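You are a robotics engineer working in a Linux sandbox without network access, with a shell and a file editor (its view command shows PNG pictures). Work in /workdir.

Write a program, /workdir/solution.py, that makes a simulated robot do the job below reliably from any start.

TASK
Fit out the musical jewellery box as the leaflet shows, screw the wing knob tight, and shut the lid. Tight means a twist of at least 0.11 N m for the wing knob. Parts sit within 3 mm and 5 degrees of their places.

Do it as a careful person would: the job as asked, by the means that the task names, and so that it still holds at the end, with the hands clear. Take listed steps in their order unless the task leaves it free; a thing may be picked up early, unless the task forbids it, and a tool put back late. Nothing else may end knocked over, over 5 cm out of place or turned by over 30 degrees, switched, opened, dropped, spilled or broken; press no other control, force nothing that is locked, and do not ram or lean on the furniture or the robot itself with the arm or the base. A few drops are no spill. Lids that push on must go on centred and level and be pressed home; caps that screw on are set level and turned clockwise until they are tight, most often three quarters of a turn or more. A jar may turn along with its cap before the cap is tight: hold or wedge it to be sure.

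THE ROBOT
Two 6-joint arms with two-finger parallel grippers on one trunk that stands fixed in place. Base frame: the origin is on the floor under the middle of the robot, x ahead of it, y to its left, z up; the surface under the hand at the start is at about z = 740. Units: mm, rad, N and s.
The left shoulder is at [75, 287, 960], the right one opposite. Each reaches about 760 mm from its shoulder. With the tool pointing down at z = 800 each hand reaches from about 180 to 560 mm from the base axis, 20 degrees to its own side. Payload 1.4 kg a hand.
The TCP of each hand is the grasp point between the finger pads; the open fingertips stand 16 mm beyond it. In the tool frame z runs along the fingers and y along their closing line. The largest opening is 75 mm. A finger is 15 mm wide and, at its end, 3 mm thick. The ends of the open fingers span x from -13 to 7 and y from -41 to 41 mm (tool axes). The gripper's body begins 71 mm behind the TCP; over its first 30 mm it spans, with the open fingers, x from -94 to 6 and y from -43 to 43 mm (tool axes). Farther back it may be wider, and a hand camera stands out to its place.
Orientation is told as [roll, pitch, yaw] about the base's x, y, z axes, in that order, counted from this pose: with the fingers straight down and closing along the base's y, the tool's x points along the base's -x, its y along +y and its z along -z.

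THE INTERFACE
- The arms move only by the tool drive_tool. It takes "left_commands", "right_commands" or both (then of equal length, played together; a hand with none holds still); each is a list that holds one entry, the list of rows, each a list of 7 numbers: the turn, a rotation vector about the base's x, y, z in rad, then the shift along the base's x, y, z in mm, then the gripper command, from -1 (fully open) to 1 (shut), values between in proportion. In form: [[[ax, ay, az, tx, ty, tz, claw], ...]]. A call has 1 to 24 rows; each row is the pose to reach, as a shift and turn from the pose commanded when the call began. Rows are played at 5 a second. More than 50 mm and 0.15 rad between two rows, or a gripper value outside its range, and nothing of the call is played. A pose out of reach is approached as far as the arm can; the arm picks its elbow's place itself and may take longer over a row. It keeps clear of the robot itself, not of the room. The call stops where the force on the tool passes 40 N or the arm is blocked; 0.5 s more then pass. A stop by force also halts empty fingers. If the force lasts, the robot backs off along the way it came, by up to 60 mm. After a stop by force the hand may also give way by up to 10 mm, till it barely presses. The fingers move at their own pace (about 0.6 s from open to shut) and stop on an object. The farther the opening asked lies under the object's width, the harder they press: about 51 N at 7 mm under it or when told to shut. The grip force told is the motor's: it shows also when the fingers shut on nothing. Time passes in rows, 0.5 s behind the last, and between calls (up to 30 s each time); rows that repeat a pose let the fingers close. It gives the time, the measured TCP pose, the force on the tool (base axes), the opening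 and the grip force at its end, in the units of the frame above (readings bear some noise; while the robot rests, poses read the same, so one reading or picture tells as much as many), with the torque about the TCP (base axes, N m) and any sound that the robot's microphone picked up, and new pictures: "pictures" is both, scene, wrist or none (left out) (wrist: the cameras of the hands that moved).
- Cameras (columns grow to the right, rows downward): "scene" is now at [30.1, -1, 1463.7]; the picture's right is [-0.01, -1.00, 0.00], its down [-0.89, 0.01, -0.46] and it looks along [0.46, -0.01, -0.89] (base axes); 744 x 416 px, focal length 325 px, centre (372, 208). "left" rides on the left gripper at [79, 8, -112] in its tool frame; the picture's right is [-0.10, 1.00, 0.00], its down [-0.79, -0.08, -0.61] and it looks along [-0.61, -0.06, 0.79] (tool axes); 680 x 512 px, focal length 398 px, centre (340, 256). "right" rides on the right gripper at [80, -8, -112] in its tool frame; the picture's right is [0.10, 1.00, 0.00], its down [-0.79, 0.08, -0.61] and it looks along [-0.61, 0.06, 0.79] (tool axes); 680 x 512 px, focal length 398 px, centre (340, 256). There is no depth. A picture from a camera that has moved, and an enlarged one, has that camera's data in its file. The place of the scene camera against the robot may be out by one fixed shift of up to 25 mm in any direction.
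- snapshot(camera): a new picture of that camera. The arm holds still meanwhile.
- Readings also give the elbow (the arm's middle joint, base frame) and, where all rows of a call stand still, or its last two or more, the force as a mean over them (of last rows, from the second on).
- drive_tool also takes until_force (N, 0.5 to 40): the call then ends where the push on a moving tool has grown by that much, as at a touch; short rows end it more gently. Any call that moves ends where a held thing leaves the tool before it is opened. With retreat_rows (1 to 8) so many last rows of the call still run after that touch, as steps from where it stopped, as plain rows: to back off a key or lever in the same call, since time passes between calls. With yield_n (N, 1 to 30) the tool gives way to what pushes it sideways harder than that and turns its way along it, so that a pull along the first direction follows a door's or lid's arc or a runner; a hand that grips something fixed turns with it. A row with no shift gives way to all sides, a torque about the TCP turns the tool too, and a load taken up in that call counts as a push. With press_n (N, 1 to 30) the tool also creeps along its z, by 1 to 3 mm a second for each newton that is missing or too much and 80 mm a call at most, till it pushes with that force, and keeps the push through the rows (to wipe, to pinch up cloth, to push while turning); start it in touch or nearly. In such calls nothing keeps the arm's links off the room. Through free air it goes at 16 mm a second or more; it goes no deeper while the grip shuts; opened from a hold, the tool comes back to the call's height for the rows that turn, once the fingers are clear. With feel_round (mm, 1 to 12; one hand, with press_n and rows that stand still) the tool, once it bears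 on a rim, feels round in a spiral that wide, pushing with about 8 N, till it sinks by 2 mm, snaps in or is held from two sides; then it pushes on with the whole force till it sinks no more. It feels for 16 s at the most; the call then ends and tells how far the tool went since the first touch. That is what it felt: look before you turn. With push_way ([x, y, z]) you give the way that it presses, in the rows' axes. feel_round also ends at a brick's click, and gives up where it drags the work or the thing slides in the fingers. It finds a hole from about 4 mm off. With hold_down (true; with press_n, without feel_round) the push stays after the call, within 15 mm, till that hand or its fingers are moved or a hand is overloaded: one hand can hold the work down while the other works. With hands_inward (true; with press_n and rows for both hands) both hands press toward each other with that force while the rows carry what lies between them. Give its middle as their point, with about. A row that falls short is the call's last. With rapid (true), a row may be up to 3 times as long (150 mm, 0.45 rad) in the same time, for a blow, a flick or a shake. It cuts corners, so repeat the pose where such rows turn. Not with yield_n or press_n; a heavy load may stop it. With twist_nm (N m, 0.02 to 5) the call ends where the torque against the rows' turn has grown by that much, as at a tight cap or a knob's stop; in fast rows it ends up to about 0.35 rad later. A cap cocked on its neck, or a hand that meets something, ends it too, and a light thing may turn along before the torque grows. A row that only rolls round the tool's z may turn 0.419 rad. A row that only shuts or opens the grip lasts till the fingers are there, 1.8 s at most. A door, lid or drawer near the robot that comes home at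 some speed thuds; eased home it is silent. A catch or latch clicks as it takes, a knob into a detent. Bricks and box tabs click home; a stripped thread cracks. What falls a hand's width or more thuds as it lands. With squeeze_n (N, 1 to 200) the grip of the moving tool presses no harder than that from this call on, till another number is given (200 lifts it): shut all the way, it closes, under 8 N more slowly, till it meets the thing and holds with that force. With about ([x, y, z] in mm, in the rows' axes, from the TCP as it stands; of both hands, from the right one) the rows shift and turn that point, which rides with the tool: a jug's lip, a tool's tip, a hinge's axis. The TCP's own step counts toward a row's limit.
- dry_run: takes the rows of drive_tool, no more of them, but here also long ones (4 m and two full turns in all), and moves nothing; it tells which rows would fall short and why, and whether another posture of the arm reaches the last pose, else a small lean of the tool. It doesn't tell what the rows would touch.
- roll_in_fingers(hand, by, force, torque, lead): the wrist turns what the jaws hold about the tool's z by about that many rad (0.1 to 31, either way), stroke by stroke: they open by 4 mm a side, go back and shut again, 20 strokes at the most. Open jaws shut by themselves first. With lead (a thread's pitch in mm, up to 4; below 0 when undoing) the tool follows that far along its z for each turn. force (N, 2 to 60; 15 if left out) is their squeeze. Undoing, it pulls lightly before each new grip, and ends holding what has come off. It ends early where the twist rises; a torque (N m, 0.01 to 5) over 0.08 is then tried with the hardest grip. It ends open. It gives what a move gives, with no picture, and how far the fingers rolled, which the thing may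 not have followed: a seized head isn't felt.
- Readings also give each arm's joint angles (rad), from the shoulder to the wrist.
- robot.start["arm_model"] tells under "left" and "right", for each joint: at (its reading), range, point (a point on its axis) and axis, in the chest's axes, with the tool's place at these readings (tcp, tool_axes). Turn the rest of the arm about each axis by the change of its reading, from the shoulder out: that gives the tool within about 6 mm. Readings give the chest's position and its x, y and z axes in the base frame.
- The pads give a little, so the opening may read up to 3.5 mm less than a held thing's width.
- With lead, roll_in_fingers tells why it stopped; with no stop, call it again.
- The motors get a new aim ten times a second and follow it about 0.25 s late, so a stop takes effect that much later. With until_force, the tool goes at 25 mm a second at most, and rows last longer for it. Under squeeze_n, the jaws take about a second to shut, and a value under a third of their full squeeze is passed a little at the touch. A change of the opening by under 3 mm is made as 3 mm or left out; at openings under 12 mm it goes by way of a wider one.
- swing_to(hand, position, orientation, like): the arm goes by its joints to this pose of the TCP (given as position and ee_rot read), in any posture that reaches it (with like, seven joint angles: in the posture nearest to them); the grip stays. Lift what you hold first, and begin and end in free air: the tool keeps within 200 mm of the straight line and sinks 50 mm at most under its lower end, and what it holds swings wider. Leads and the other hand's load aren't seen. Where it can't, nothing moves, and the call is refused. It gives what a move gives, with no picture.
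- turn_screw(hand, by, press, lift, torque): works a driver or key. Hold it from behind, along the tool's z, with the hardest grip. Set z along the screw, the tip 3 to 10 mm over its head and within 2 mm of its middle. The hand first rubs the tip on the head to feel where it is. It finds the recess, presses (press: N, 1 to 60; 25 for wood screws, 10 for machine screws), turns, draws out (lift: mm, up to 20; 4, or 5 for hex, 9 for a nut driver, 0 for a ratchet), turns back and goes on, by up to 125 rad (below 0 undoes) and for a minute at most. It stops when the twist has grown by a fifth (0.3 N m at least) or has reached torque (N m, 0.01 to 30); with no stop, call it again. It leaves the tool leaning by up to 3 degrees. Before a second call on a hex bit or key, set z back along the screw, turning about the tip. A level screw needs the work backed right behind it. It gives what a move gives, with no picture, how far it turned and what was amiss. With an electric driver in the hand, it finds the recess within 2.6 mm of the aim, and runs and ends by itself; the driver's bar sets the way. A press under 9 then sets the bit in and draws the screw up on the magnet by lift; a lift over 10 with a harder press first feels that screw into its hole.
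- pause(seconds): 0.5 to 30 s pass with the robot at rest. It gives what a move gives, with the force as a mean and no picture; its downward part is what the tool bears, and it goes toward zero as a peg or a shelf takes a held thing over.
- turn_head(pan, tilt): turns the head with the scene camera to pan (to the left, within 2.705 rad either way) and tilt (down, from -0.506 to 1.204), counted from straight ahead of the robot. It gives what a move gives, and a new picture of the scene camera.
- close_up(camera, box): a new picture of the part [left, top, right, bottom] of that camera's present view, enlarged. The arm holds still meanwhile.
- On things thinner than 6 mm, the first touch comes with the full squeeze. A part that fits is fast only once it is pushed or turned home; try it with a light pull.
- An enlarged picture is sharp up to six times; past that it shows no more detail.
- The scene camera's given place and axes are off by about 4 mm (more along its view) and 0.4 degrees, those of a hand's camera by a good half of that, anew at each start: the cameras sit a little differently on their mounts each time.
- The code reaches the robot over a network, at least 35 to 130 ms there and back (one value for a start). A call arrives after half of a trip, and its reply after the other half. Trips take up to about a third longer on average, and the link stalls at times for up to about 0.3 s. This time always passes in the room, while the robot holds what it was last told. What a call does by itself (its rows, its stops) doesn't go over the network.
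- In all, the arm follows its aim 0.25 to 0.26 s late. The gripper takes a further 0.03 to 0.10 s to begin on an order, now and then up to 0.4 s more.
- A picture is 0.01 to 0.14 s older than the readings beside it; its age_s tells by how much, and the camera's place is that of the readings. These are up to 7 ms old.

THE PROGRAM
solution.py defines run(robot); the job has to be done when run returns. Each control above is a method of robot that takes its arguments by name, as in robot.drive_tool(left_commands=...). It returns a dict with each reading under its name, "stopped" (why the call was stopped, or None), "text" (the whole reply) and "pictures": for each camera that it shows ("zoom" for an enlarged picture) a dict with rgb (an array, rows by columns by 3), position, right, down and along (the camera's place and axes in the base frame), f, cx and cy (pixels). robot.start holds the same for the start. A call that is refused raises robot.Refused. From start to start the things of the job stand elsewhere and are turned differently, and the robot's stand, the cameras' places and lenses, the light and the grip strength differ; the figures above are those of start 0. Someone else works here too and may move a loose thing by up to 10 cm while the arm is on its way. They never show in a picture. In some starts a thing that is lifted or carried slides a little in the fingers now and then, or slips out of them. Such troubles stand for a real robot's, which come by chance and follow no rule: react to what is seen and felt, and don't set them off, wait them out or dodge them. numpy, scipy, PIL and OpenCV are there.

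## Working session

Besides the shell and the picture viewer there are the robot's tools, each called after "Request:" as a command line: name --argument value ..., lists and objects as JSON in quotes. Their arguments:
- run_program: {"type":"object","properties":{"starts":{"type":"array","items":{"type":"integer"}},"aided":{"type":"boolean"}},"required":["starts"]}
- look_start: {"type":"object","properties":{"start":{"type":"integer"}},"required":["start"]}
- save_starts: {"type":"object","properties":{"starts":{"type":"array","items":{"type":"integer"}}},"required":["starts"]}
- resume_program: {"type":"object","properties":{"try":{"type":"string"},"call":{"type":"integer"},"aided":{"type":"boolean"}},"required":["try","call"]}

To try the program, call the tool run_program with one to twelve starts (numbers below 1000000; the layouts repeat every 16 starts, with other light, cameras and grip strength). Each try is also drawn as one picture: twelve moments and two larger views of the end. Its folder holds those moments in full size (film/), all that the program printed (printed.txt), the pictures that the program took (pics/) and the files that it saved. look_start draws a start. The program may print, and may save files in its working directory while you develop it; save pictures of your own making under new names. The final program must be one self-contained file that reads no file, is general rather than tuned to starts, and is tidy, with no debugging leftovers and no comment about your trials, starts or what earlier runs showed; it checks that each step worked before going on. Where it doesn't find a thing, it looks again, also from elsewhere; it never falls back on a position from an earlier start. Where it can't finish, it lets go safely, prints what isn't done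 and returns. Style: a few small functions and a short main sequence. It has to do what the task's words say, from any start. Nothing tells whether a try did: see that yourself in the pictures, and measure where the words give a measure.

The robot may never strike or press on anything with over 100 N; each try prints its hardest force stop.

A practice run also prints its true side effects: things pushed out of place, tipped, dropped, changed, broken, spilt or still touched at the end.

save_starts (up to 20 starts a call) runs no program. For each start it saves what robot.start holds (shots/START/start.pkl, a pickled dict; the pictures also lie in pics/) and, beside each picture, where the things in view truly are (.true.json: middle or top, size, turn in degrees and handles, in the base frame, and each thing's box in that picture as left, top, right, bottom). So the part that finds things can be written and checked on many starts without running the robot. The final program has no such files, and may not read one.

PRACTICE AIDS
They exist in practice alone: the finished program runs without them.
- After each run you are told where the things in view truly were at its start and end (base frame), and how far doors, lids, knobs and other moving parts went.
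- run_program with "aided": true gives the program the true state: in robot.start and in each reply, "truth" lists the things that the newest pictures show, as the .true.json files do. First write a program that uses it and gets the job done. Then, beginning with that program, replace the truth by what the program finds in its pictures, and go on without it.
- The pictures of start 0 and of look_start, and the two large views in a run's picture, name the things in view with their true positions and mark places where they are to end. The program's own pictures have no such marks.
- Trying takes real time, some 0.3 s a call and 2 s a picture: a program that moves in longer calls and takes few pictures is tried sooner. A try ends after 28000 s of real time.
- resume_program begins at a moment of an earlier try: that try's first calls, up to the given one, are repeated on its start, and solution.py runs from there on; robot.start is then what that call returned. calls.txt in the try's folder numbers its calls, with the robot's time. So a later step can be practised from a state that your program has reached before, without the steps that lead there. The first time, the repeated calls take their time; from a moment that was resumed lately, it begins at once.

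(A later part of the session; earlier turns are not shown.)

```bash
cd /workdir; cat src/m_main.py src/l_lid.py
```

```text
# ---------------------------------------------------------------- recovering from trouble

TRIES = 6


def back_off(hand):
    """Draws the tool away from its work, stepping aside where the way is barred; empty fingers open a little first."""
    if hand.pose[0, 3] < 200 and abs(hand.pose[1, 3]) > 480:
        return
    if not hand.load and hand.gap < 60:
        hand.grip(hand.gap + 12)
    for aside in (None, move(z=25), move(0, -25 * SIDE[hand.side], 8), move(-25, 0, 8), move(25, 0, 8)):
        try:
            if aside is not None:
                hand.glide(aside @ hand.pose, 6)
            T = hand.pose
            back = 45 * (not hand.load and (T[2, 3] > TABLE + LIFT or tilt(T) > 45 * DEG))
            hand.rise(np.clip(TABLE + 120 - (T @ move(z=-back))[2, 3], 0, LIFT), back)
            break
        except Trouble as trouble:
            print(trouble)
    hand.resync()


def lose(hand):
    """Takes note that the load lies, in some way, under the hand."""
    hand.load.pose, hand.load.fallen, hand.load.glimpses = None, True, (hand.pose,)


def put_aside(bench, hand):
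    """Sets the load on the table, upright if it can be, else however it sits in the fingers."""
    thing, ways = hand.load, []
    corners = np.vstack([apply(hand.held, thing.kind.shape.corners), gripper(round(hand.gap)).corners])
    for (x, y), yaw, (extra, tool) in product(bench.spots(thing, 8), np.radians(range(0, 360, 30)),
                                              ((0, inv(hand.held)), (30, turn('y', -0.2) @ DOWN))):
        T = flat(x, y, yaw) @ tool
        T = move(*(x, y) - (T @ hand.held)[:2, 3], TABLE + 1 - apply(T, corners)[:, 2].min()) @ T
        ways.append((extra + effort(hand, T) + 100 * (clearance(T, 75, bench.obstacles(hand)) < 3), T))
    if not ways:
        raise Trouble(f'there is no room for the {thing.kind.name}')
    T = min(ways, key=lambda way: way[0])[1]
    bench.reach(hand, T)
    hand.glide(raised(T, 10))
    hand.glide(raised(T, -2), 3)
    lose(hand)
    let_go(hand, min(hand.width + 20, 75))


def recover(bench, keep, last=False):
    """Frees the hands; a load stays in the fingers only if it is to be kept and is seen to sit well."""
    for hand in sorted(bench.hands, key=lambda hand: bool(hand.load)):
        if hand.load and hand.load.holder is bench.box:
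            hand.load = None
            bench.place(bench.box, bench.box.pose)
        if hand.load and hand.gap < 0.5 * hand.width:
            lose(hand)
            hand.load = None
        back_off(hand)
    if bench.box.pose is None:
        bench.survey()
    for hand in bench.hands:
        if hand.load:
            try:
                hand.check_load(hand.look())
            except Trouble:
                keep = False
            if not keep and (hand.load.kind.stands or last):
                put_aside(bench, hand)


def attempt(bench, step):
    """Carries out a step, and after trouble tries again; true once it is done."""
    trouble = None
    for count in range(TRIES):
        try:
            if trouble:
                recover(bench, keep=count % 3 > 0)
            if bench.box.pose is None or trouble and bench.missing():
                bench.survey()
            step(bench)
            return True
        except Trouble as error:
            trouble = error
            print(trouble)
            note('TROUBLE', trouble)
            tell(bench, None)
    return False


def stand_clear(bench):
    recover(bench, keep=False, last=True)
    bench.park(*bench.hands)


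# ---------------------------------------------------------------- the main sequence

def steps():
    for kind, seat in SEATS:
        verb, step = ('screw on', screw_on) if kind.twist else ('fit', fit)
        yield f'{verb} the {kind.name}', partial(step, kind=kind, seat=seat)
    yield 'shut the lid', shut
    yield 'put the box back', push_back


def run(robot):
    bench, todo = Bench(robot), list(steps())
    while todo and attempt(bench, todo[0][1]):
        todo.pop(0)
    attempt(bench, stand_clear)
    print('not done: ' + ', '.join(name for name, _ in todo) if todo else 'done')


# ---------------------------------------------------------------- the lid

BALANCE = 73 * DEG  # the lid falls shut from below this angle and open from above it
OVERLAP = 24  # how far the fingers that carry the lid reach past its edge
BACK = 55  # how far a hand draws back to be clear of the lid


def lifting(spot, lean, flip):
    """The pose and the gap, for each angle of the lid, of fingers that hold it by a wall."""
    way = turn('x', lean) @ turn('z', np.pi / 2) if abs(spot[0]) > 100 else turn('y', lean)
    return lambda angle: (lid_at(angle) @ move(*spot, 9) @ way @ turn('z', flip) @ move(z=8 - TIP), 22)


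def carrying(top, spot, swings, leans, flip):
    """The same for open fingers that carry an edge of the lid between them and at last slide out from under it."""
    def at(angle):
        swing, lean = (np.interp(angle, (0.2, top), ends[::-1]) for ends in (swings, leans))
        tipped = np.clip((BALANCE - angle) / (12 * DEG), 0, 1)
        gap = min(75, 33 * np.cos(lean) + (OVERLAP + 33 * abs(np.sin(lean))) * abs(np.tan(lean)) + 12)
        inset = 1 / max(np.sin(swing) / (112 - abs(spot[0])), np.cos(swing) / (134.45 + spot[1]))
        edge = (move(*spot, 33 * (1 - tipped)) @ turn('z', np.sign(spot[0]) * swing)
                @ move(y=-inset) @ turn('x', -np.pi / 2 - lean))
        across = np.interp(tipped, (0, 1), (gap / 2 - 4 - OVERLAP * max(0, np.tan(lean)), -gap / 2))
        overlap = min(OVERLAP, (16 - spot[1]) * angle - 3)
        return lid_at(angle) @ edge @ move(0, across, overlap - TIP) @ turn('z', flip), gap
    return at


def lift_tracks():
    spots = [*product((-108.5, 108.5), (-55, -75, -100, -115)), *product((-92, -45, 0, 45, 92), [-131])]
    return [(40 / -spot[1], lifting(spot, lean, flip))
            for spot, lean, flip in product(spots, np.radians(range(-60, 61, 6)), (0, np.pi))]


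def fork_tracks(top):
    choices = {(96, 118.5): (0, 20, 40, 55, 70, 85, 100), (96, 85): (45, 57, 70, 85, 100), (96, 60): (68, 90, 110),
               (45, 118.5): (0, 22, 45)}
    edges = [((x * s, -y), swings) for s in BOTH for (x, y), choice in choices.items()
             for swings in product(np.radians(choice), repeat=2) if abs(swings[0] - swings[1]) < 50 * DEG]
    return [(100 / -spot[1] + abs(swings[0] - swings[1]) + abs(leans[0]) + leans[1] + 0.7 * (np.cos(flip) * spot[0] < 0),
             carrying(top, spot, swings, leans, flip))
            for (spot, swings), leans, flip in product(edges, np.radians([*product((-38, -24, -5, 18), (28, 42))]), (0, np.pi))]


def workable(bench, box, tracks, top, end):
    """The handiest tracks, each with its cost and hand, that keep clear of everything from the angle top to end."""
    def stances(track, count):
        T, gap = track(top)
        return [(T @ move(z=-BACK), gap, top)] + [(*track(angle), angle) for angle in np.linspace(top, end, count)]

    def cost(hand, poses):
        return (0.2 / max(min(leeway(hand.solve(box @ T)) for T, _, _ in poses), 0.01)) ** 2

    def clear(hand, poses):
        things = bench.obstacles(hand, bench.box, *bench.contents()) + [(BOX, box), (CONTENTS, box)]
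        return cost(hand, poses) < 12 and all(
            clearance(box @ T, gap, things[:2]) > 6 and clearance(box @ T, gap, things[2:]) > 0.5
            and clearance(box @ T, gap + 8, [(LID, box @ lid_at(angle))]) > 2 for T, gap, angle in poses)

    rated = sorted(((extra + cost(hand, poses), hand, track) for extra, track in tracks for poses in [stances(track, 4)]
                    for hand in bench.hands), key=lambda way: way[0])
    return [way for hand in bench.hands for way in islice(
        (way for way in rated if way[1] is hand and way[0] < 12 and clear(hand, stances(way[2], 2 + int(5 * abs(top - end))))), 100)]


def lid_plan(bench, box):
    """How one hand raises the lid and the other takes it over: the cost, the angle for that, and each hand with its track."""
    best = [np.inf]
    for top in np.radians((98, 112, 126, 140, 152, 162)):
        lifts = workable(bench, box, lift_tracks(), top, np.pi)
        forks = workable(bench, box, fork_tracks(top), top, 0.04) if lifts else []
        arms = [[(*way, skeleton(way[1], [box @ way[2](top)[0] @ move(z=-back) for back in (0, BACK)])) for way in ways]
                for ways in (lifts, forks)]
        for (a, lifter, lift, one), (b, carrier, fork, other) in product(*arms):
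            room = (cdist(one[:, :3], other[:, :3]) - one[:, 3:] - other[:, 3]).min() if lifter is not carrier else 0
            if room > 22 and (cost := a + b + 2 * top + (35 / room) ** 2) < best[0]:
                best = cost, top, lifter, lift, carrier, fork
    note('lid plan', box[:2, 3].round(), best[0], best[1:] and (round(best[1] / DEG), best[2].side))
    return best


def fit_lid(bench, view, angles, spread, reach, variants=((0,) * 6,)):
    """The pose of the box, the support and the angle of the lid that fit a view best, from these first guesses."""
    view.blockers += [(CONTENTS, bench.box.pose, 0)]
    fits = [(*locate(view, with_lid(angle), bench.box.pose, spread, reach, variants), angle) for angle in angles]
    for step in np.radians((4, 2, 1)):
        T, _, angle = max(fits, key=lambda fit: fit[1])
        fits += [(*refine([view], with_lid(near), T, spread, (6, 4, 3, 2, 2), bench.box.pose)[:2], near)
                 for near in np.clip((angle - step, angle + step), 0, np.pi)]
    return max(fits, key=lambda fit: fit[1])


def watch_lid(bench, *angles):
    """Sees from the head where the box stands; gives the angle of its lid, which is near one of these."""
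    view = head_view(bench.link, apply(bench.box.pose, np.vstack([with_lid(angle).corners for angle in angles])))
    view.pose = raised(view.pose, bench.rise)
    view.blockers = [(gripper(round(hand.gap)), hand.pose, 8) for hand in bench.hands]
    T, support, angle = fit_lid(bench, view, angles, (20, 20, 1, 0.003, 0.003, 0.1), 35,
                                [(0, 0, 0, 0, 0, yaw) for yaw in (-0.1, 0, 0.1)])
    note('head lid', support, angle / DEG, between(bench.box.pose, T))
    if support < 0.35:
        raise Trouble('the lid is not to be seen')
    bench.place(bench.box, flat(*T[:2, 3], heading(T)))
    bench.box.kind = replace(JEWEL_BOX, shape=with_lid(angle))
    return angle


def sight_lid(bench, hand, angle, reach):
    """Mends the hand's pose by a look at the box with its lid near that angle; false if the box isn't seen."""
    view, other = hand.look(), bench.other(hand)
    view.pose = hand.pose @ hand.mount
    view.blockers = [(gripper(round(other.gap)), other.pose, 0)]
    T, support, angle = fit_lid(bench, view, [angle], reach * np.array([0.8, 0.8, 0.8, 0.002, 0.002, 0.002]), reach)
    note('lid', support, angle / DEG, between(bench.box.pose, T))
    if support > 0.45:
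        hand.correct(bench.box.pose @ inv(T) @ hand.pose)
    return support > 0.45


def swing_lid(bench, hand, track, start, end, step, lift):
    """Takes the hand along its track, bearing so many N of the lid's weight."""
    angles = np.linspace(start, end, int(abs(end - start) / step) + 2)[1:]
    hand.follow([hand.solve(bench.box.pose @ track(angle)[0]) for angle in angles], -lift)


def pinch_lid(bench, hand, track):
    """Takes the open lid by a wall."""
    T, gap = track(np.pi)
    hand.grip(gap)
    bench.reach(hand, bench.box.pose @ T)
    for height, reach in ((55, 25), (28, 5)):
        hand.glide(raised(bench.box.pose @ T, height))
        bench.sight(hand, bench.box, reach)
    hand.glide(bench.box.pose @ T, 5)
    hand.settle(bench.box.pose @ T, 1.5)
    hand.slacken()
    hand.grip(0, 30)
    note('lid grip', hand.gap, hand.reading('finger_force'))
    if not 4.5 < hand.gap < 10:
        raise Trouble('the fingers missed the lid')


def fork_lid(bench, hand, track, angle):
    """Puts open fingers round the edge of the lid that the other hand holds up."""
    T, gap = track(angle)
    T = bench.box.pose @ T
    hand.grip(75)
    bench.go(hand, T @ move(z=-BACK))
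    hand.glide(T @ move(z=10 - BACK), 6)
    if not sight_lid(bench, hand, angle, 20):
        raise Trouble('the raised lid is not to be seen')
    hand.glide(T @ move(z=20 - BACK), 5)
    hand.glide(T, 5)
    hand.grip(gap)


def lower_lid(bench, hand, track, top):
    stops = [top, *(angle for angle in np.radians((135, 118, 100, 85, 70, 58, 42, 32, 22, 12)) if angle < top - 4 * DEG)]
    for start, end in pairwise(stops):
        hand.grip(track(start)[1])
        swing_lid(bench, hand, track, start, end, 2.5 * DEG, 1.0 * (end < BALANCE))
        if 35 * DEG < end < 45 * DEG:
            sight_lid(bench, hand, end, 8)
            tell(bench, None)
    hand.settle(bench.box.pose @ track(stops[-1])[0], 1.5)
    tell(bench, None)
    for start, end in pairwise(np.radians((12, 8, 4, 0))):
        swing_lid(bench, hand, track, start, end, 0.6 * DEG, 1)
        tell(bench, None)
    hand.glide(hand.pose @ move(z=-30), 6)


def pass_lid_down(bench, top, lifter, lift, carrier, fork):
    """One hand raises the lid, and the other takes it over and lets it down."""
    pinch_lid(bench, lifter, lift)
    try:
        swing_lid(bench, lifter, lift, np.pi, top, 3 * DEG, 2.5)
        tell(bench, None)
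        angle = watch_lid(bench, *top + np.radians((-8, 0, 8, 16)))
        if lifter.gap < 4.5 or abs(angle - top) > 20 * DEG:
            raise Trouble('the lid has slipped')
        fork_lid(bench, carrier, fork, angle)
    except Trouble:
        back_off(carrier)
        bench.park(carrier)
        if lifter.gap > 4.5:
            swing_lid(bench, lifter, lift, top, np.pi, 3 * DEG, 2.5)
        raise
    tell(bench, None)
    lifter.slacken()
    lifter.grip(24)
    lifter.glide(lifter.pose @ move(z=-BACK), 6)
    bench.park(lifter)
    lower_lid(bench, carrier, fork, angle)
    bench.box.kind = replace(JEWEL_BOX, shape=with_lid(0))


def lid_angle(bench):
    bench.park(*bench.hands)
    return watch_lid(bench, 0, 10 * DEG, np.pi)


def nearer_places(bench):
    """Poses to which the open box can be drawn toward the robot, along one of its sides."""
    box = bench.box.pose
    way = min((s * box[:3, k] for k in (0, 1) for s in BOTH), key=lambda axis: axis[0])
    others = np.vstack([apply(t.pose, t.kind.shape.points) for t in bench.standing(bench.box, *bench.contents())])
    return list(takewhile(lambda T: T[0, 3] > 360 and OPEN_BOX.distance(apply(inv(T), others[others[:, 0] < box[0, 3] + 100])) > 5,
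                          (move(*way * distance) @ box for distance in (28, 60, 90, 120, 150))))


def draw_box(bench, goal):
    """Slides the box to the goal by its lid."""
    ways = [(cost + effort(hand, goal @ track(np.pi)[0]), hand, track)
            for cost, hand, track in workable(bench, bench.box.pose, lift_tracks(), 170 * DEG, np.pi)]
    cost, hand, track = min(ways, key=lambda way: way[0], default=(np.inf, None, None))
    if cost == np.inf:
        raise Trouble('the box cannot be drawn nearer')
    pinch_lid(bench, hand, track)
    bench.home = bench.box.pose if bench.home is None else bench.home
    hand.glide(raised(goal @ track(np.pi)[0], 2), 4)
    bench.place(bench.box, goal)
    let_go(hand, 24)


def shut(bench):
    """Shuts the lid; a box that stands too far off for that is first drawn nearer."""
    while lid_angle(bench) > np.pi / 2:
        plan, goal = lid_plan(bench, bench.box.pose), None
        bound = plan[0] - 2.5
        for T in nearer_places(bench):
            if bound > 8 and (cost := lid_plan(bench, T)[0]) < bound:
                bound, goal = cost - 1.5, T
        if goal is not None:
            draw_box(bench, goal)
        elif plan[0] < np.inf:
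            pass_lid_down(bench, *plan[1:])
            break
        else:
            raise Trouble('no hands can shut the lid')
    if lid_angle(bench) > 2.5 * DEG:
        raise Trouble('the lid is not shut')


def push_back(bench):
    """Pushes the shut box back to where it stood, if it was drawn nearer."""
    for _ in range(4):
        away = np.zeros(2) if bench.home is None else apply(inv(bench.box.pose), bench.home[:3, 3])[:2]
        if norm(away) < 35:
            return
        quarter = round(np.arctan2(away[1], away[0]) * 2 / np.pi)
        face = bench.box.pose @ turn('z', quarter * np.pi / 2) @ move((-120, -75)[quarter % 2], 0, 22)
        ways = [(hand, [face @ move(along) @ turn('y', -lean) @ turn('z', roll) @ DOWN @ move(z=-TIP)
                        for along in (-20, abs(away).max() - 12)])
                for hand, lean, roll in product(bench.hands, np.radians((20, 30)), np.radians((-90, 90)))]
        hand, (start, end) = min(ways, key=lambda way: sum(
            effort(way[0], T) + 100 * (clearance(T, 12, bench.obstacles(way[0])[:2]) < 8) for T in way[1]))
        hand.grip(12)
        bench.reach(hand, start)
        hand.glide(start)
        hand.glide(end, 5)
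        bench.place(bench.box, move(*between(start, end)[:3] - 20 * face[:3, 0]) @ bench.box.pose)
        hand.glide(move(*-20 * face[:3, 0]) @ end)
        hand.glide(raised(hand.pose, LIFT))
        lid_angle(bench)
    raise Trouble('the box does not go back')
```

```bash
cd /workdir; cat src/i_bench.py src/j_moves.py
```

```text
class Bench:
    """The robot at the table, with what it knows of the things there."""

    def __init__(self, robot):
        self.link, self.things = Link(robot), kit()
        self.hands = [Hand(self.link, side) for side in SIDE]
        self.box, self.ground = self.things[0], np.zeros((0, 2))
        self.rise = None  # how much higher the head is than it is told to be
        self.home = None  # where the box stood, once it has been drawn away from there

    def other(self, hand):
        return self.hands[hand is self.hands[0]]

    def holding(self, thing):
        return next((hand for hand in self.hands if hand.load is thing), None)

    def contents(self):
        return [thing for thing in self.things if thing.holder is self.box]

    def seated(self, kind, seat):
        return next((t for t in self.contents() if t.kind is kind and norm((t.slot - seat)[:2, 3]) < 5), None)

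    def standing(self, *without):
        """The things that stand somewhere known, but for these."""
        return [thing for thing in self.things if thing.pose is not None and thing not in without and not self.holding(thing)]

    def missing(self):
        return [thing for thing in self.things if thing.pose is None and not self.holding(thing)]

    def obstacles(self, hand, *without):
        return [(STAND, move(*hand.shift))] + [(thing.kind.shape, thing.pose) for thing in self.standing(*without)]

    def spots(self, thing, count):
        """Some points of the table, well apart, where there is room for the thing."""
        others, chosen = self.standing(thing), []
        taken = np.vstack([apply(t.pose, t.kind.shape.points[::3])[:, :2] for t in others])
        free = [p for p in self.ground if np.linalg.norm(taken - p, axis=1).min() > thing.kind.shape.radius + 14
                and not any((abs(apply(inv(self.box.pose), (*p, TABLE))[:2] - (0, y)) < (112, 67)).all() for y in (0, 135))]
        for p in sorted(free, key=lambda p: norm((p[0] - 340, (abs(p[1]) - 170) / 2))):
            if len(chosen) < count and all(norm(p - q) > 90 for q in chosen):
                chosen.append(p)
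        return chosen

    def place(self, thing, pose):
        """Takes note of where a thing is, and with it what is in it."""
        thing.pose = pose
        for part in self.things:
            if part.holder is thing:
                part.pose = None if pose is None else pose @ part.slot

    def go(self, hand, T):
        other = self.other(hand)
        hand.resync()
        hand.follow(route(hand, T, self.obstacles(hand) + [(gripper(round(other.gap)), other.pose), (LENS, other.pose)]))

    def park(self, *hands):
        for hand in hands:
            s = SIDE[hand.side]
            T = flat(180, -520 * s, -0.9 * s, 980) @ turn('y', -0.45) @ DOWN
            if norm(between(hand.pose, T)[:3]) > 50:
                self.go(hand, T)

    def reach(self, hand, T):
        """Brings the hand over T, with the other one out of its way."""
        self.park(self.other(hand))
        self.go(hand, raised(T, LIFT))
        hand.jolt = (hand.jolt + JOLT) / 2

    def survey(self):
        """Finds the things anew from the head, and then the hands' errors."""
        self.park(*self.hands)
        views = scene_views(self.link)
        if self.rise is None:
            plan = scene_plan(views, 0)
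            boxes = sightings(plan, hues(plan)['walnut'], JEWEL_BOX, OPEN_BOX, JEWEL_BOX.rests, 20)
            if not boxes:
                raise Trouble('the box is not to be seen')
            self.rise = TABLE - boxes[0][1][2, 3]
        for thing in self.standing():
            if thing.kind is not LEAFLET_KIND:
                thing.pose, thing.glimpses = None, (thing.pose,)
        plan = scene_plan(views, self.rise)
        known = find(plan, [thing for thing in self.things if not self.holding(thing)])
        note('survey', [t.kind.name for t in self.things if t.pose is None])
        if self.box.pose is None:
            raise Trouble('the box is not to be seen')
        self.ground = known_ground(plan, known, self.standing())
        for hand in self.hands:
            if not hand.load:
                self.learn(hand)

    def learn(self, hand):
        """Finds, over the box, how the camera sits and how far the hand lies off its readings."""
        box = self.box.pose
        self.park(self.other(hand))
        hand.grip(75)
        self.go(hand, flat(*box[:2, 3], bearing(hand, box), 900) @ move(-70) @ turn('y', -0.2) @ DOWN)
        if not hand.learnt:
            hand.calibrate([View(self.link.robot.start['pictures'][hand.side]), hand.look()])
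        view = hand.look()
        view.pose = hand.pose @ hand.mount
        T, support = locate(view, laden(self.box, self.things), box, (20, 20, 20, 0.06, 0.06, 0.06), 40,
                            [(0, 0, z, 0, 0, yaw) for z in (-12, 12) for yaw in (-0.07, 0, 0.07)])
        note('learn', hand.side, support, between(box, T))
        if support < 0.5:
            self.place(self.box, None)
            raise Trouble('the box is not where it was')
        hand.correct(box @ inv(T) @ hand.pose)
        hand.learnt = True

    def scan(self, hand, T):
        """Looks for the missing things on the table under a hand that stands over T."""
        self.reach(hand, T)
        view = hand.look()
        view.pose = hand.pose @ hand.mount
        plan = plan_of([view])
        rows, columns = np.indices(plan.mask.shape)
        plan.mask &= np.hypot(columns - plan.centre[0], rows - plan.centre[1]) < 1.9 * plan.f
        find(plan, [thing for thing in self.things if not self.holding(thing)])
        note('scan', hand.side, T[:2, 3].round(), [t.kind.name for t in self.things if t.pose is None])

    def peer(self, spot, hands):
        """Looks closely at a spot of the table, if one of the hands gets there."""
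        ways = [(hand, flat(*spot[:2, 3], bearing(hand, spot)) @ move(-back) @ turn('y', -lean) @ DOWN)
                for hand in hands for back, lean in ((0, 0), (30, 0.4), (70, 0.8))]
        hand, T = min(ways, key=lambda way: effort(*way, [LIFT]))
        if effort(hand, T, [LIFT]) < np.inf and clearance(raised(T, LIFT), 75, self.obstacles(hand)) > 5:
            self.scan(hand, T)

    def search(self, kind):
        """Looks round with the hands' cameras, and closely where anything is glimpsed, till a thing of this kind is found."""
        hands = [hand for hand in self.hands if not hand.load]
        sought = next(thing.holder or thing for thing in self.things if thing.kind is kind and thing.holder is not self.box)
        for (x, yaw), hand in product(((250, 1), (250, -1), (430, 1), (430, -1), (450, 0)), hands):
            for spot in sought.glimpses[:4]:
                if not self.loose(kind):
                    self.peer(spot, hands)
            sought.glimpses, s = (), SIDE[hand.side]
            if not self.loose(kind):
                self.scan(hand, flat(x, -(300 - 40 * yaw) * s, 1.3 * yaw * s, TABLE + 100) @ DOWN)

    def loose(self, kind):
        """The things of this kind that are known to stand or be held outside the box."""
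        return [thing for thing in self.things
                if thing.kind is kind and thing.holder is not self.box and (thing.pose is not None or self.holding(thing))]

    def fetchable(self, kind):
        """The handiest loose thing of this kind; where none is known, looks for one."""
        if not self.loose(kind):
            self.survey()
            self.search(kind)
        if not self.loose(kind):
            raise Trouble(f'no {kind.name} is to be seen')
        return min(self.loose(kind), key=lambda thing: 0 if self.holding(thing) else norm((thing.pose - self.box.pose)[:2, 3]))

    def sight(self, hand, thing, reach):
        """Looks at a thing that stands level; mends its place, the hand's height and tilt, and the pose of the load."""
        view = hand.look()
        near = [t for t in self.standing() if t.kind.colour and norm((t.pose - thing.pose)[:2, 3]) < 130]
        if hand.load:
            view.blockers = [(t.kind.shape, inv(hand.pose) @ t.pose, -1) for t in near]
            hand.check_load(view)
            view.blockers = [(hand.form, hand.pose @ hand.held, 2)]
        view.pose = hand.pose @ hand.mount
        view.blockers += [(t.kind.shape, t.pose, 1.5) for t in near
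                          if t is not thing and not (t.holder is thing and t.kind in (LONG, SHORT))]
        T, support = thing.pose, 0
        for doubt in (reach, reach + 15):
            if support < 0.55:
                spread = np.array([0, 0, 0.5, 0.003, 0.003, 0]) + doubt * np.array([1, 1, 0.15, 0.0005, 0.0005, 0.005])
                T, support = max((T, support), locate(view, laden(thing, self.things), thing.pose, spread, doubt),
                                 key=lambda fit: fit[1])
        note('sight', thing.kind.name, support, between(thing.pose, T))
        if support < 0.35:
            self.place(thing, None)
            raise Trouble(f'the {thing.kind.name} is not where it was')
        self.place(thing, nudge(thing.pose, between(thing.pose, T) * (1, 1, 0, 0, 0, 1)))
        hand.correct(thing.pose @ inv(T) @ hand.pose)
        return view

    def inspect(self, hand, part, reach=4):
        """The pose in which the hand's camera sees a part in the box, and how well that is borne out."""
        view = self.sight(hand, self.box, 6)
        view.pose = hand.pose @ hand.mount
        view.blockers = [(BOX, self.box.pose, -1)] + [(t.kind.shape, t.pose, 0.5) for t in self.standing(part)
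                                                      if t.holder is self.box]
        variants = [(0, 0, 0, 0, 0, yaw) for yaw in np.radians(range(-90, 90, 18))] if part.kind.twist else [
            (0, 0, z, 0, 0, 0) for z in (0, 8, 16)]
        T, support = locate(view, part.kind.shape, part.pose, (1.5, 1.5, 3, 0.03, 0.03, 0.05 + part.kind.twist, 0.6), reach, variants)
        note('inspect', part.kind.name, support, between(part.pose, T))
        return T, support


# ---------------------------------------------------------------- choosing how to move a thing

@dataclass
class Hold:
    """A way for a hand to hold a thing at a place."""
    cost: float
    hand: Hand
    grasp: np.ndarray  # the tool's pose on the thing
    width: float
    place: np.ndarray = None
    gap: float = 0  # how far the fingers can open there
    rise: float = 0  # how far over the place the thing has to be let go
    askew: np.ndarray = None  # the tool's pose on the thing before that turns in between the closing fingers


def grasps(pinches, leans, shifts):
    """The poses of the tool for these pinches, each with the width between the pads."""
    return [(T @ move(shift, 0, -6 * abs(np.sin(lean))) @ turn('y', lean) @ turn('z', flip) @ move(z=-TIP), width)
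            for (T, width), shift, lean, flip in product(pinches, shifts, np.radians(leans), (0, np.pi))]


def holds(bench, thing, place, choice, spares, margin, drop=0, skew=(0, 0)):
    """The ways to hold the thing at a place, or up to drop over it, with the fingers opened by one of the spares.

    skew turns the tool about the vertical and raises one finger over the other, by these angles."""
    for hand, (grasp, width) in product(bench.hands, choice):
        T = place @ grasp @ move(z=TIP)
        T = raised(nudge(T, np.r_[0, 0, 0, skew[1] * np.cross(T[:3, 1], (0, 0, 1)) + (0, 0, skew[0])]),
                   (width / 2 + 4) * abs(skew[1])) @ move(z=-TIP)
        cost = effort(hand, T) if tilt(T) < 75 * DEG else np.inf
        itself = [] if hand.load else [(thing.kind.shape, place)]
        if cost < np.inf and clearance(raised(place @ grasp, LIFT), width + 3, [(s, raised(M, LIFT)) for s, M in itself]) > 0.5:
            obstacles = bench.obstacles(hand, thing)
            for rise, spare in product(np.arange(drop + 1), spares):
                gap = min(width + spare, 75)
                if (all(clearance(raised(T, rise), opening, obstacles) > margin for opening in (gap, width, (gap + width) / 2))
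                        and clearance(T, gap, itself) > 1 and clearance(raised(T, LIFT), gap, obstacles[:2]) > 3):
                    yield Hold(cost + (rise / 10) ** 2 + 4 / spare + 4 * norm(skew), hand, grasp, width, place, gap, rise,
                               inv(place) @ T)
                    break


def meeting(giver, taker):
    """The cost and the pose of a thing in the air that passes from one hold to the other."""
    if clearance(raised(taker.grasp, 2 * TABLE), taker.width + 16,
                 [(gripper(round(giver.width + 10)), raised(giver.grasp, 2 * TABLE))]) < 3.5:
        return np.inf, None
    left, right = (hold.grasp[:3, 2] for hold in sorted((giver, taker), key=lambda hold: hold.hand.side))
    level = np.eye(4)
    level[:3, :3] = Rotation.align_vectors([(0, 0, -1), (0, 1, 0)], [left + right, right - left])[0].as_matrix()
    poses = [flat(340, 0, yaw, TABLE + 160) @ turn('y', pitch) @ turn('x', lean) @ level
             for yaw, pitch, lean in product((0, -0.4, 0.4), (0, -0.4), (0, -0.3, 0.3))]
    costs = [sum(effort(hold.hand, T @ hold.grasp, (0,)) for hold in (giver, taker)) / 8 for T in poses]
    return min(costs), poses[np.argmin(costs)]


def cheapest(picks, puts):
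    """The cost of the best way from one of the picks to one of the puts, and that way: pick, meeting and put."""
    best = np.inf, None
    for pick, put in sorted(product(picks, puts), key=lambda pair: pair[0].cost + pair[1].cost):
        cost = pick.cost + put.cost
        if pick.hand is put.hand and pick.grasp is put.grasp and cost < best[0]:
            best = cost, (pick, None, put)
        elif pick.hand is not put.hand and cost + 8 < best[0] and -0.85 < pick.grasp[:3, 2] @ put.grasp[:3, 2] < 0.3:
            awkward, T = meeting(pick, put)
            best = min(best, (cost + 8 + awkward, (pick, T, put)), key=lambda item: item[0])
    return best


def seatings(bench, thing, seat, choice, margin):
    """The ways to hold a thing at its seat, from which it can be given its twist."""
    kind, puts = thing.kind, []
    for yaw in np.linspace(0, 2 * np.pi, 12 if kind.twist else 1 + kind.twofold, endpoint=False):
        for put in holds(bench, thing, bench.box.pose @ seat @ turn('z', yaw), choice, (16, 7), margin, kind.drop):
            twisted = [put.hand.solve(put.place @ turn('z', -kind.twist * share) @ put.grasp) for share in (0.5, 1)]
            sight = apply(put.place @ put.grasp, put.hand.mount[:3, 3]) - put.place[:3, 3]
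            if min(map(leeway, twisted)) > 0.04:
                puts.append(replace(put, cost=3 * put.cost + bool(kind.twist) * (norm(sight[:2]) / sight[2]) ** 2))
    return sorted(puts, key=lambda put: put.cost)


def stopovers(bench, thing, choice, puts, limit):
    """The ways to set a thing down on the table, from where it gets to one of the puts at a cost under limit."""
    easy = [put for hand in bench.hands for put in islice((put for put in puts if put.hand is hand), 4)]
    for (x, y), yaw in product(bench.spots(thing, 5), np.radians(range(0, 360, 30))):
        onward = cheapest(holds(bench, thing, flat(x, y, yaw), [(put.grasp, put.width) for put in easy], (20,), 3), easy)[0]
        for stop in holds(bench, thing, flat(x, y, yaw), choice if onward < limit else [], (16,), 2, 4 * bool(bench.holding(thing))):
            yield replace(stop, cost=stop.cost / 2 + onward + 2)


def way_for(bench, thing, seat):
    """The next move that brings the thing to its seat: straight there, or to a handier spot on the table first."""
    kind, hand = thing.kind, bench.holding(thing)
    plain = grasps(kind.pinches, range(-50, 51, 10), [0])
    fine = grasps(kind.pinches, range(-100, 101, 10) if thing.fallen else range(-70, 71, 5), {-kind.play, 0, kind.play})
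    skewed = list(product((-0.25, 0, 0.25, -0.5, 0.5), (0, -0.25, 0.25)))
    for choice, skews, spares in ((plain, [(0, 0)], (20, 13, 8)), (fine, [(0, 0)], (20, 13, 8)), (fine, skewed, (24, 14))):
        picks = [Hold(0, hand, inv(hand.held), hand.width)] if hand else [
            pick for skew in skews for pick in holds(bench, thing, thing.pose, choice, spares, 2.5, skew=skew)]
        taken = list({id(pick.grasp): (pick.grasp, pick.width) for pick in picks}.values())
        puts = seatings(bench, thing, seat, choice + taken * bool(hand), -1 if hand and choice is fine else 0.5) if picks else []
        best = cheapest(picks, puts)
        if puts and kind.stands and best[0] > puts[0].cost + 5 + 2 * bool(hand):
            stops = stopovers(bench, thing, taken + plain * bool(kind.twist or thing.fallen), puts, best[0] - 3)
            best = min(best, cheapest(picks, list(stops)), key=lambda item: item[0])
        note('way', kind.name, best[0], best[1] and [(h.hand.side, h.place is not None and round(tilt(h.place @ h.grasp) / DEG), h.width, h.gap, int(h.rise)) for h in best[1][::2]])
        if best[1]:
            return best[1]
    thing.pose = None
    raise Trouble(f'no hand can move the {kind.name}')


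# ---------------------------------------------------------------- moving things

ROUNDS = [[(0, 0), (a, b), (-a, -b), (-b, a), (b, -a)] for a, b in ((1.1, 0), (1.1, 1.1), (2.3, 0), (2, 2))]  # mm aside


def take(bench, thing, hold):
    """Picks a thing up."""
    hand = hold.hand
    hand.grip(hold.gap)
    bench.reach(hand, thing.pose @ hold.askew)
    for height, seen, reach in ((50, thing.holder or thing, 25), (10, thing, 5)):
        hand.glide(raised(thing.pose @ hold.askew, height))
        bench.sight(hand, seen, reach)
    T = thing.pose @ hold.askew
    hand.glide(T, 5)
    hand.settle(T, 1.2)
    hand.seize(thing, hold)
    thing.holder = None
    hand.glide(raised(hand.pose, 12), 4)
    hand.glide(raised(T, LIFT))
    hand.check_load(hand.look())


def pass_over(bench, pick, meet, put):
    """Passes the load from one hand to the other."""
    giver, taker, thing = pick.hand, put.hand, pick.hand.load
    bench.park(taker)
    bench.go(giver, meet @ inv(giver.held))
    giver.check_load(giver.look())
    pose = giver.pose @ giver.held
    shape = joined((giver.form, move()), (Shape(fingers(giver.gap + 1, FINGER[:3]), 50), inv(giver.held)), step=1.5)
    taker.grip(min(put.width + 16, 75))
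    bench.go(taker, pose @ put.grasp @ move(z=-70))
    for back, reach in ((45, 15), (18, 4)):
        taker.glide(pose @ put.grasp @ move(z=-back), 6)
        view = taker.look()
        view.pose = taker.pose @ taker.mount
        T, support = locate(view, shape, pose, reach * np.array([0.6, 0.6, 0.6, 0.002, 0.002, 0.002]), reach)
        note('pass', support, between(pose, T))
        pose = T
        if support < 0.3:
            raise Trouble(f'the {thing.kind.name} is not to be seen in the {giver.side} hand')
    taker.glide(pose @ put.grasp, 3)
    taker.settle(pose @ put.grasp, 1)
    taker.seize(thing, replace(put, askew=put.grasp))
    giver.load = None
    giver.grip(min(pick.width + 12, 75))
    giver.glide(giver.pose @ move(z=-50), 6)
    bench.park(giver)
    taker.check_load(taker.look())


def let_go(hand, gap):
    """Opens the fingers and draws them up."""
    hand.slacken()
    hand.load = None
    hand.grip(gap)
    hand.glide(raised(hand.pose, 10), 4)
    hand.rise(40)


def set_down(bench, hold):
    """Sets the load down on the table."""
    hand, thing = hold.hand, hold.hand.load
    bench.reach(hand, hold.place @ inv(hand.held))
    hand.check_load(hand.look())
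    T = hold.place @ inv(hand.held)
    hand.glide(raised(T, 10))
    hand.glide(raised(T, -3), 3)
    thing.pose = hold.place
    let_go(hand, hold.gap)


def beside(hand, place, x, y):
    """The place, shifted along and across the view of the hand's camera."""
    across = hand.pose[:2, 1] / norm(hand.pose[:2, 1])
    return move(x * across[1] + y * across[0], y * across[1] - x * across[0]) @ place


def enter(bench, hand, seat, asides):
    """Pecks with the load at its opening, each time a little aside; true once it has gone in."""
    rim = raised(bench.box.pose @ seat, hand.load.kind.entry)
    return any(hand.peck(beside(hand, rim, *aside), 7) < -3.5 for aside in asides)


def thread_on(bench, hand, seat, asides):
    """Finds the stud with the knob and turns that as far as the arm allows; true if it has stayed on."""
    rim = raised(bench.box.pose @ seat, WING_KNOB.entry)
    error, ray = hand.peck(beside(hand, rim, 0, 4), 7), hand.held[:3, 3] - hand.mount[:3, 3]
    if abs(error) > 5.5:
        return False
    hand.held = hand.grasped = move(*ray * error / -(hand.pose[2, :3] @ ray)) @ hand.held
    if not any(hand.peck(beside(hand, rim, *aside)) < -1.1 for aside in asides):
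        return False
    spy(bench, hand, 'in')
    axis = flat(*(hand.pose @ hand.held)[:2, 3], heading(rim), rim[2, 3] - 2.5)
    path = list(takewhile(lambda q: leeway(q) > 0.04, (hand.solve(axis @ turn('z', -angle) @ inv(hand.held))
                                                       for angle in np.radians(range(0, 181, 5)))))
    hand.follow(path, 2.5)
    bench.sight(hand, bench.box, 6)
    off = between(bench.box.pose @ seat, hand.pose @ hand.held)
    note('thread', 5 * len(path) - 5, off, hand.reading('contact_force'))
    spy(bench, hand, 'turned')
    if norm(off[:2]) < 3 and off[2] < 2:
        return True
    hand.follow(path[::-1])
    return False


def push_down(bench, hand, seat, rise):
    """Takes the load, which is in its opening, down to that height over its seat, and pushes lightly if it sticks."""
    for press in (0, 3):
        hand.glide(raised(bench.box.pose @ seat @ inv(hand.held), rise - 1), 3, press)
        note('down', press, between(bench.box.pose @ seat, hand.pose @ hand.held))
        if (hand.pose @ hand.held - bench.box.pose @ seat)[2, 3] < rise + 2.5:
            break
    hand.slacken()
    bench.sight(hand, bench.box, 4)
    off = between(bench.box.pose @ seat, hand.pose @ hand.held)
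    note('release', off)
    if hand.load.kind.stands and (off[2] > rise + 7 or norm(off[3:]) > 8 * DEG):
        raise Trouble(f'the {hand.load.kind.name} has caught on its way in')


def bring_in(bench, hold):
    """Lowers the load into the box and lets it go there."""
    hand, thing, kind = hold.hand, hold.hand.load, hold.hand.load.kind
    seat, high = inv(bench.box.pose) @ hold.place, max(kind.entry + 24, 46)
    outward = np.sign(round(seat[0, 3] + BAY)) * (kind is RING_ROLL)  # an outer roll goes in free and then hugs its wall

    def tool(height):
        return raised(bench.box.pose @ seat @ inv(hand.held), height)

    bench.reach(hand, tool(0))
    hand.glide(tool(high))
    bench.sight(hand, bench.box, 15)
    hand.glide(tool(high - 8), 5)
    for asides in ROUNDS:
        hand.glide(tool(kind.entry + 11), 5)
        bench.sight(hand, bench.box, 4)
        if (thread_on if kind.twist else enter)(bench, hand, move(-2.5 * outward) @ seat, asides):
            break
    else:
        raise Trouble(f'the {kind.name} does not go in')
    if kind.twist:
        seat = flat(*seat[:2, 3], heading(inv(bench.box.pose) @ hand.pose @ hand.held), seat[2, 3])
    thing.slot, thing.lookout = seat, (hand, raised(seat @ inv(hand.held), 50))
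    thing.holder = None if kind.stands else bench.box
    if not kind.twist:
        push_down(bench, hand, move(2 * outward) @ seat, hold.rise)
    thing.holder, thing.pose = bench.box, bench.box.pose @ seat
    let_go(hand, hold.gap)


def press_home(bench, thing, found):
    """Presses a part that sits askew down at its highest spot, and strokes it toward its seat."""
    hand, lookout = thing.lookout
    corners = thing.kind.shape.corners
    spots = [(*corners[:, :2].max(0) * 0.6 * signs, corners[:, 2].max()) for signs in product(BOTH, BOTH)]
    spot = max(spots, key=lambda spot: apply(found, spot)[2])
    top, home = apply(found, spot), apply(thing.pose, spot)
    T = bench.box.pose @ lookout
    T = move(*top - apply(T, (0, 0, TIP))) @ raised(T, 6 * np.sin(tilt(T)))
    stroke = np.r_[(thing.pose - found)[:2, 3] * 1.5, home[2] - top[2]]
    hand.grip(0, SOFT)
    hand.glide(raised(T, 12))
    hand.glide(raised(T, -3), 3)
    hand.glide(raised(hand.pose, -1), 3, 4)
    hand.glide(move(*stroke) @ T, 1.5, 4)
    note('pressed', top - home, apply(hand.pose, (0, 0, TIP)) - home)
    hand.slacken()
    hand.glide(raised(hand.pose, 15), 4)
    hand.rise(25)
    hand.grip(60)


def secure(bench, thing):
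    """Sees whether a part sits well in the box and presses it home if not; false if it has to be fetched anew."""
    (hand, lookout), corners = thing.lookout, thing.kind.shape.corners
    for count in range(4):
        if norm(between(hand.pose, bench.box.pose @ lookout)[:3]) > 25:
            bench.park(bench.other(hand))
            bench.go(hand, bench.box.pose @ lookout)
        found, support = bench.inspect(hand, thing)
        proud = (apply(found, corners) - apply(thing.pose, corners))[:, 2].max()
        note('proud', proud)
        tell(bench, thing)
        if support > 0.35 and proud < thing.kind.proud * (1 + 0.25 * count):
            return True
        if support < 0.35 or count == 3 or thing.kind is WORKS:
            break
        press_home(bench, thing, found)
    thing.holder, thing.pose, thing.fallen = None, found if support > 0.35 else None, True
    return False


def fit(bench, kind, seat):
    """Brings a thing of this kind to its seat in the box."""
    for _ in range(14):
        thing = bench.seated(kind, seat) or bench.fetchable(kind)
        if thing.holder is bench.box:
            if secure(bench, thing):
                return thing
            continue
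        pick, meet, put = way_for(bench, thing, seat)
        if not pick.hand.load:
            take(bench, thing, pick)
        elif meet is not None:
            pass_over(bench, pick, meet, put)
        elif put.place[2, 3] < TABLE + 2:
            set_down(bench, put)
        else:
            bring_in(bench, put)
    raise Trouble(f'the {kind.name} does not get to its seat')
```

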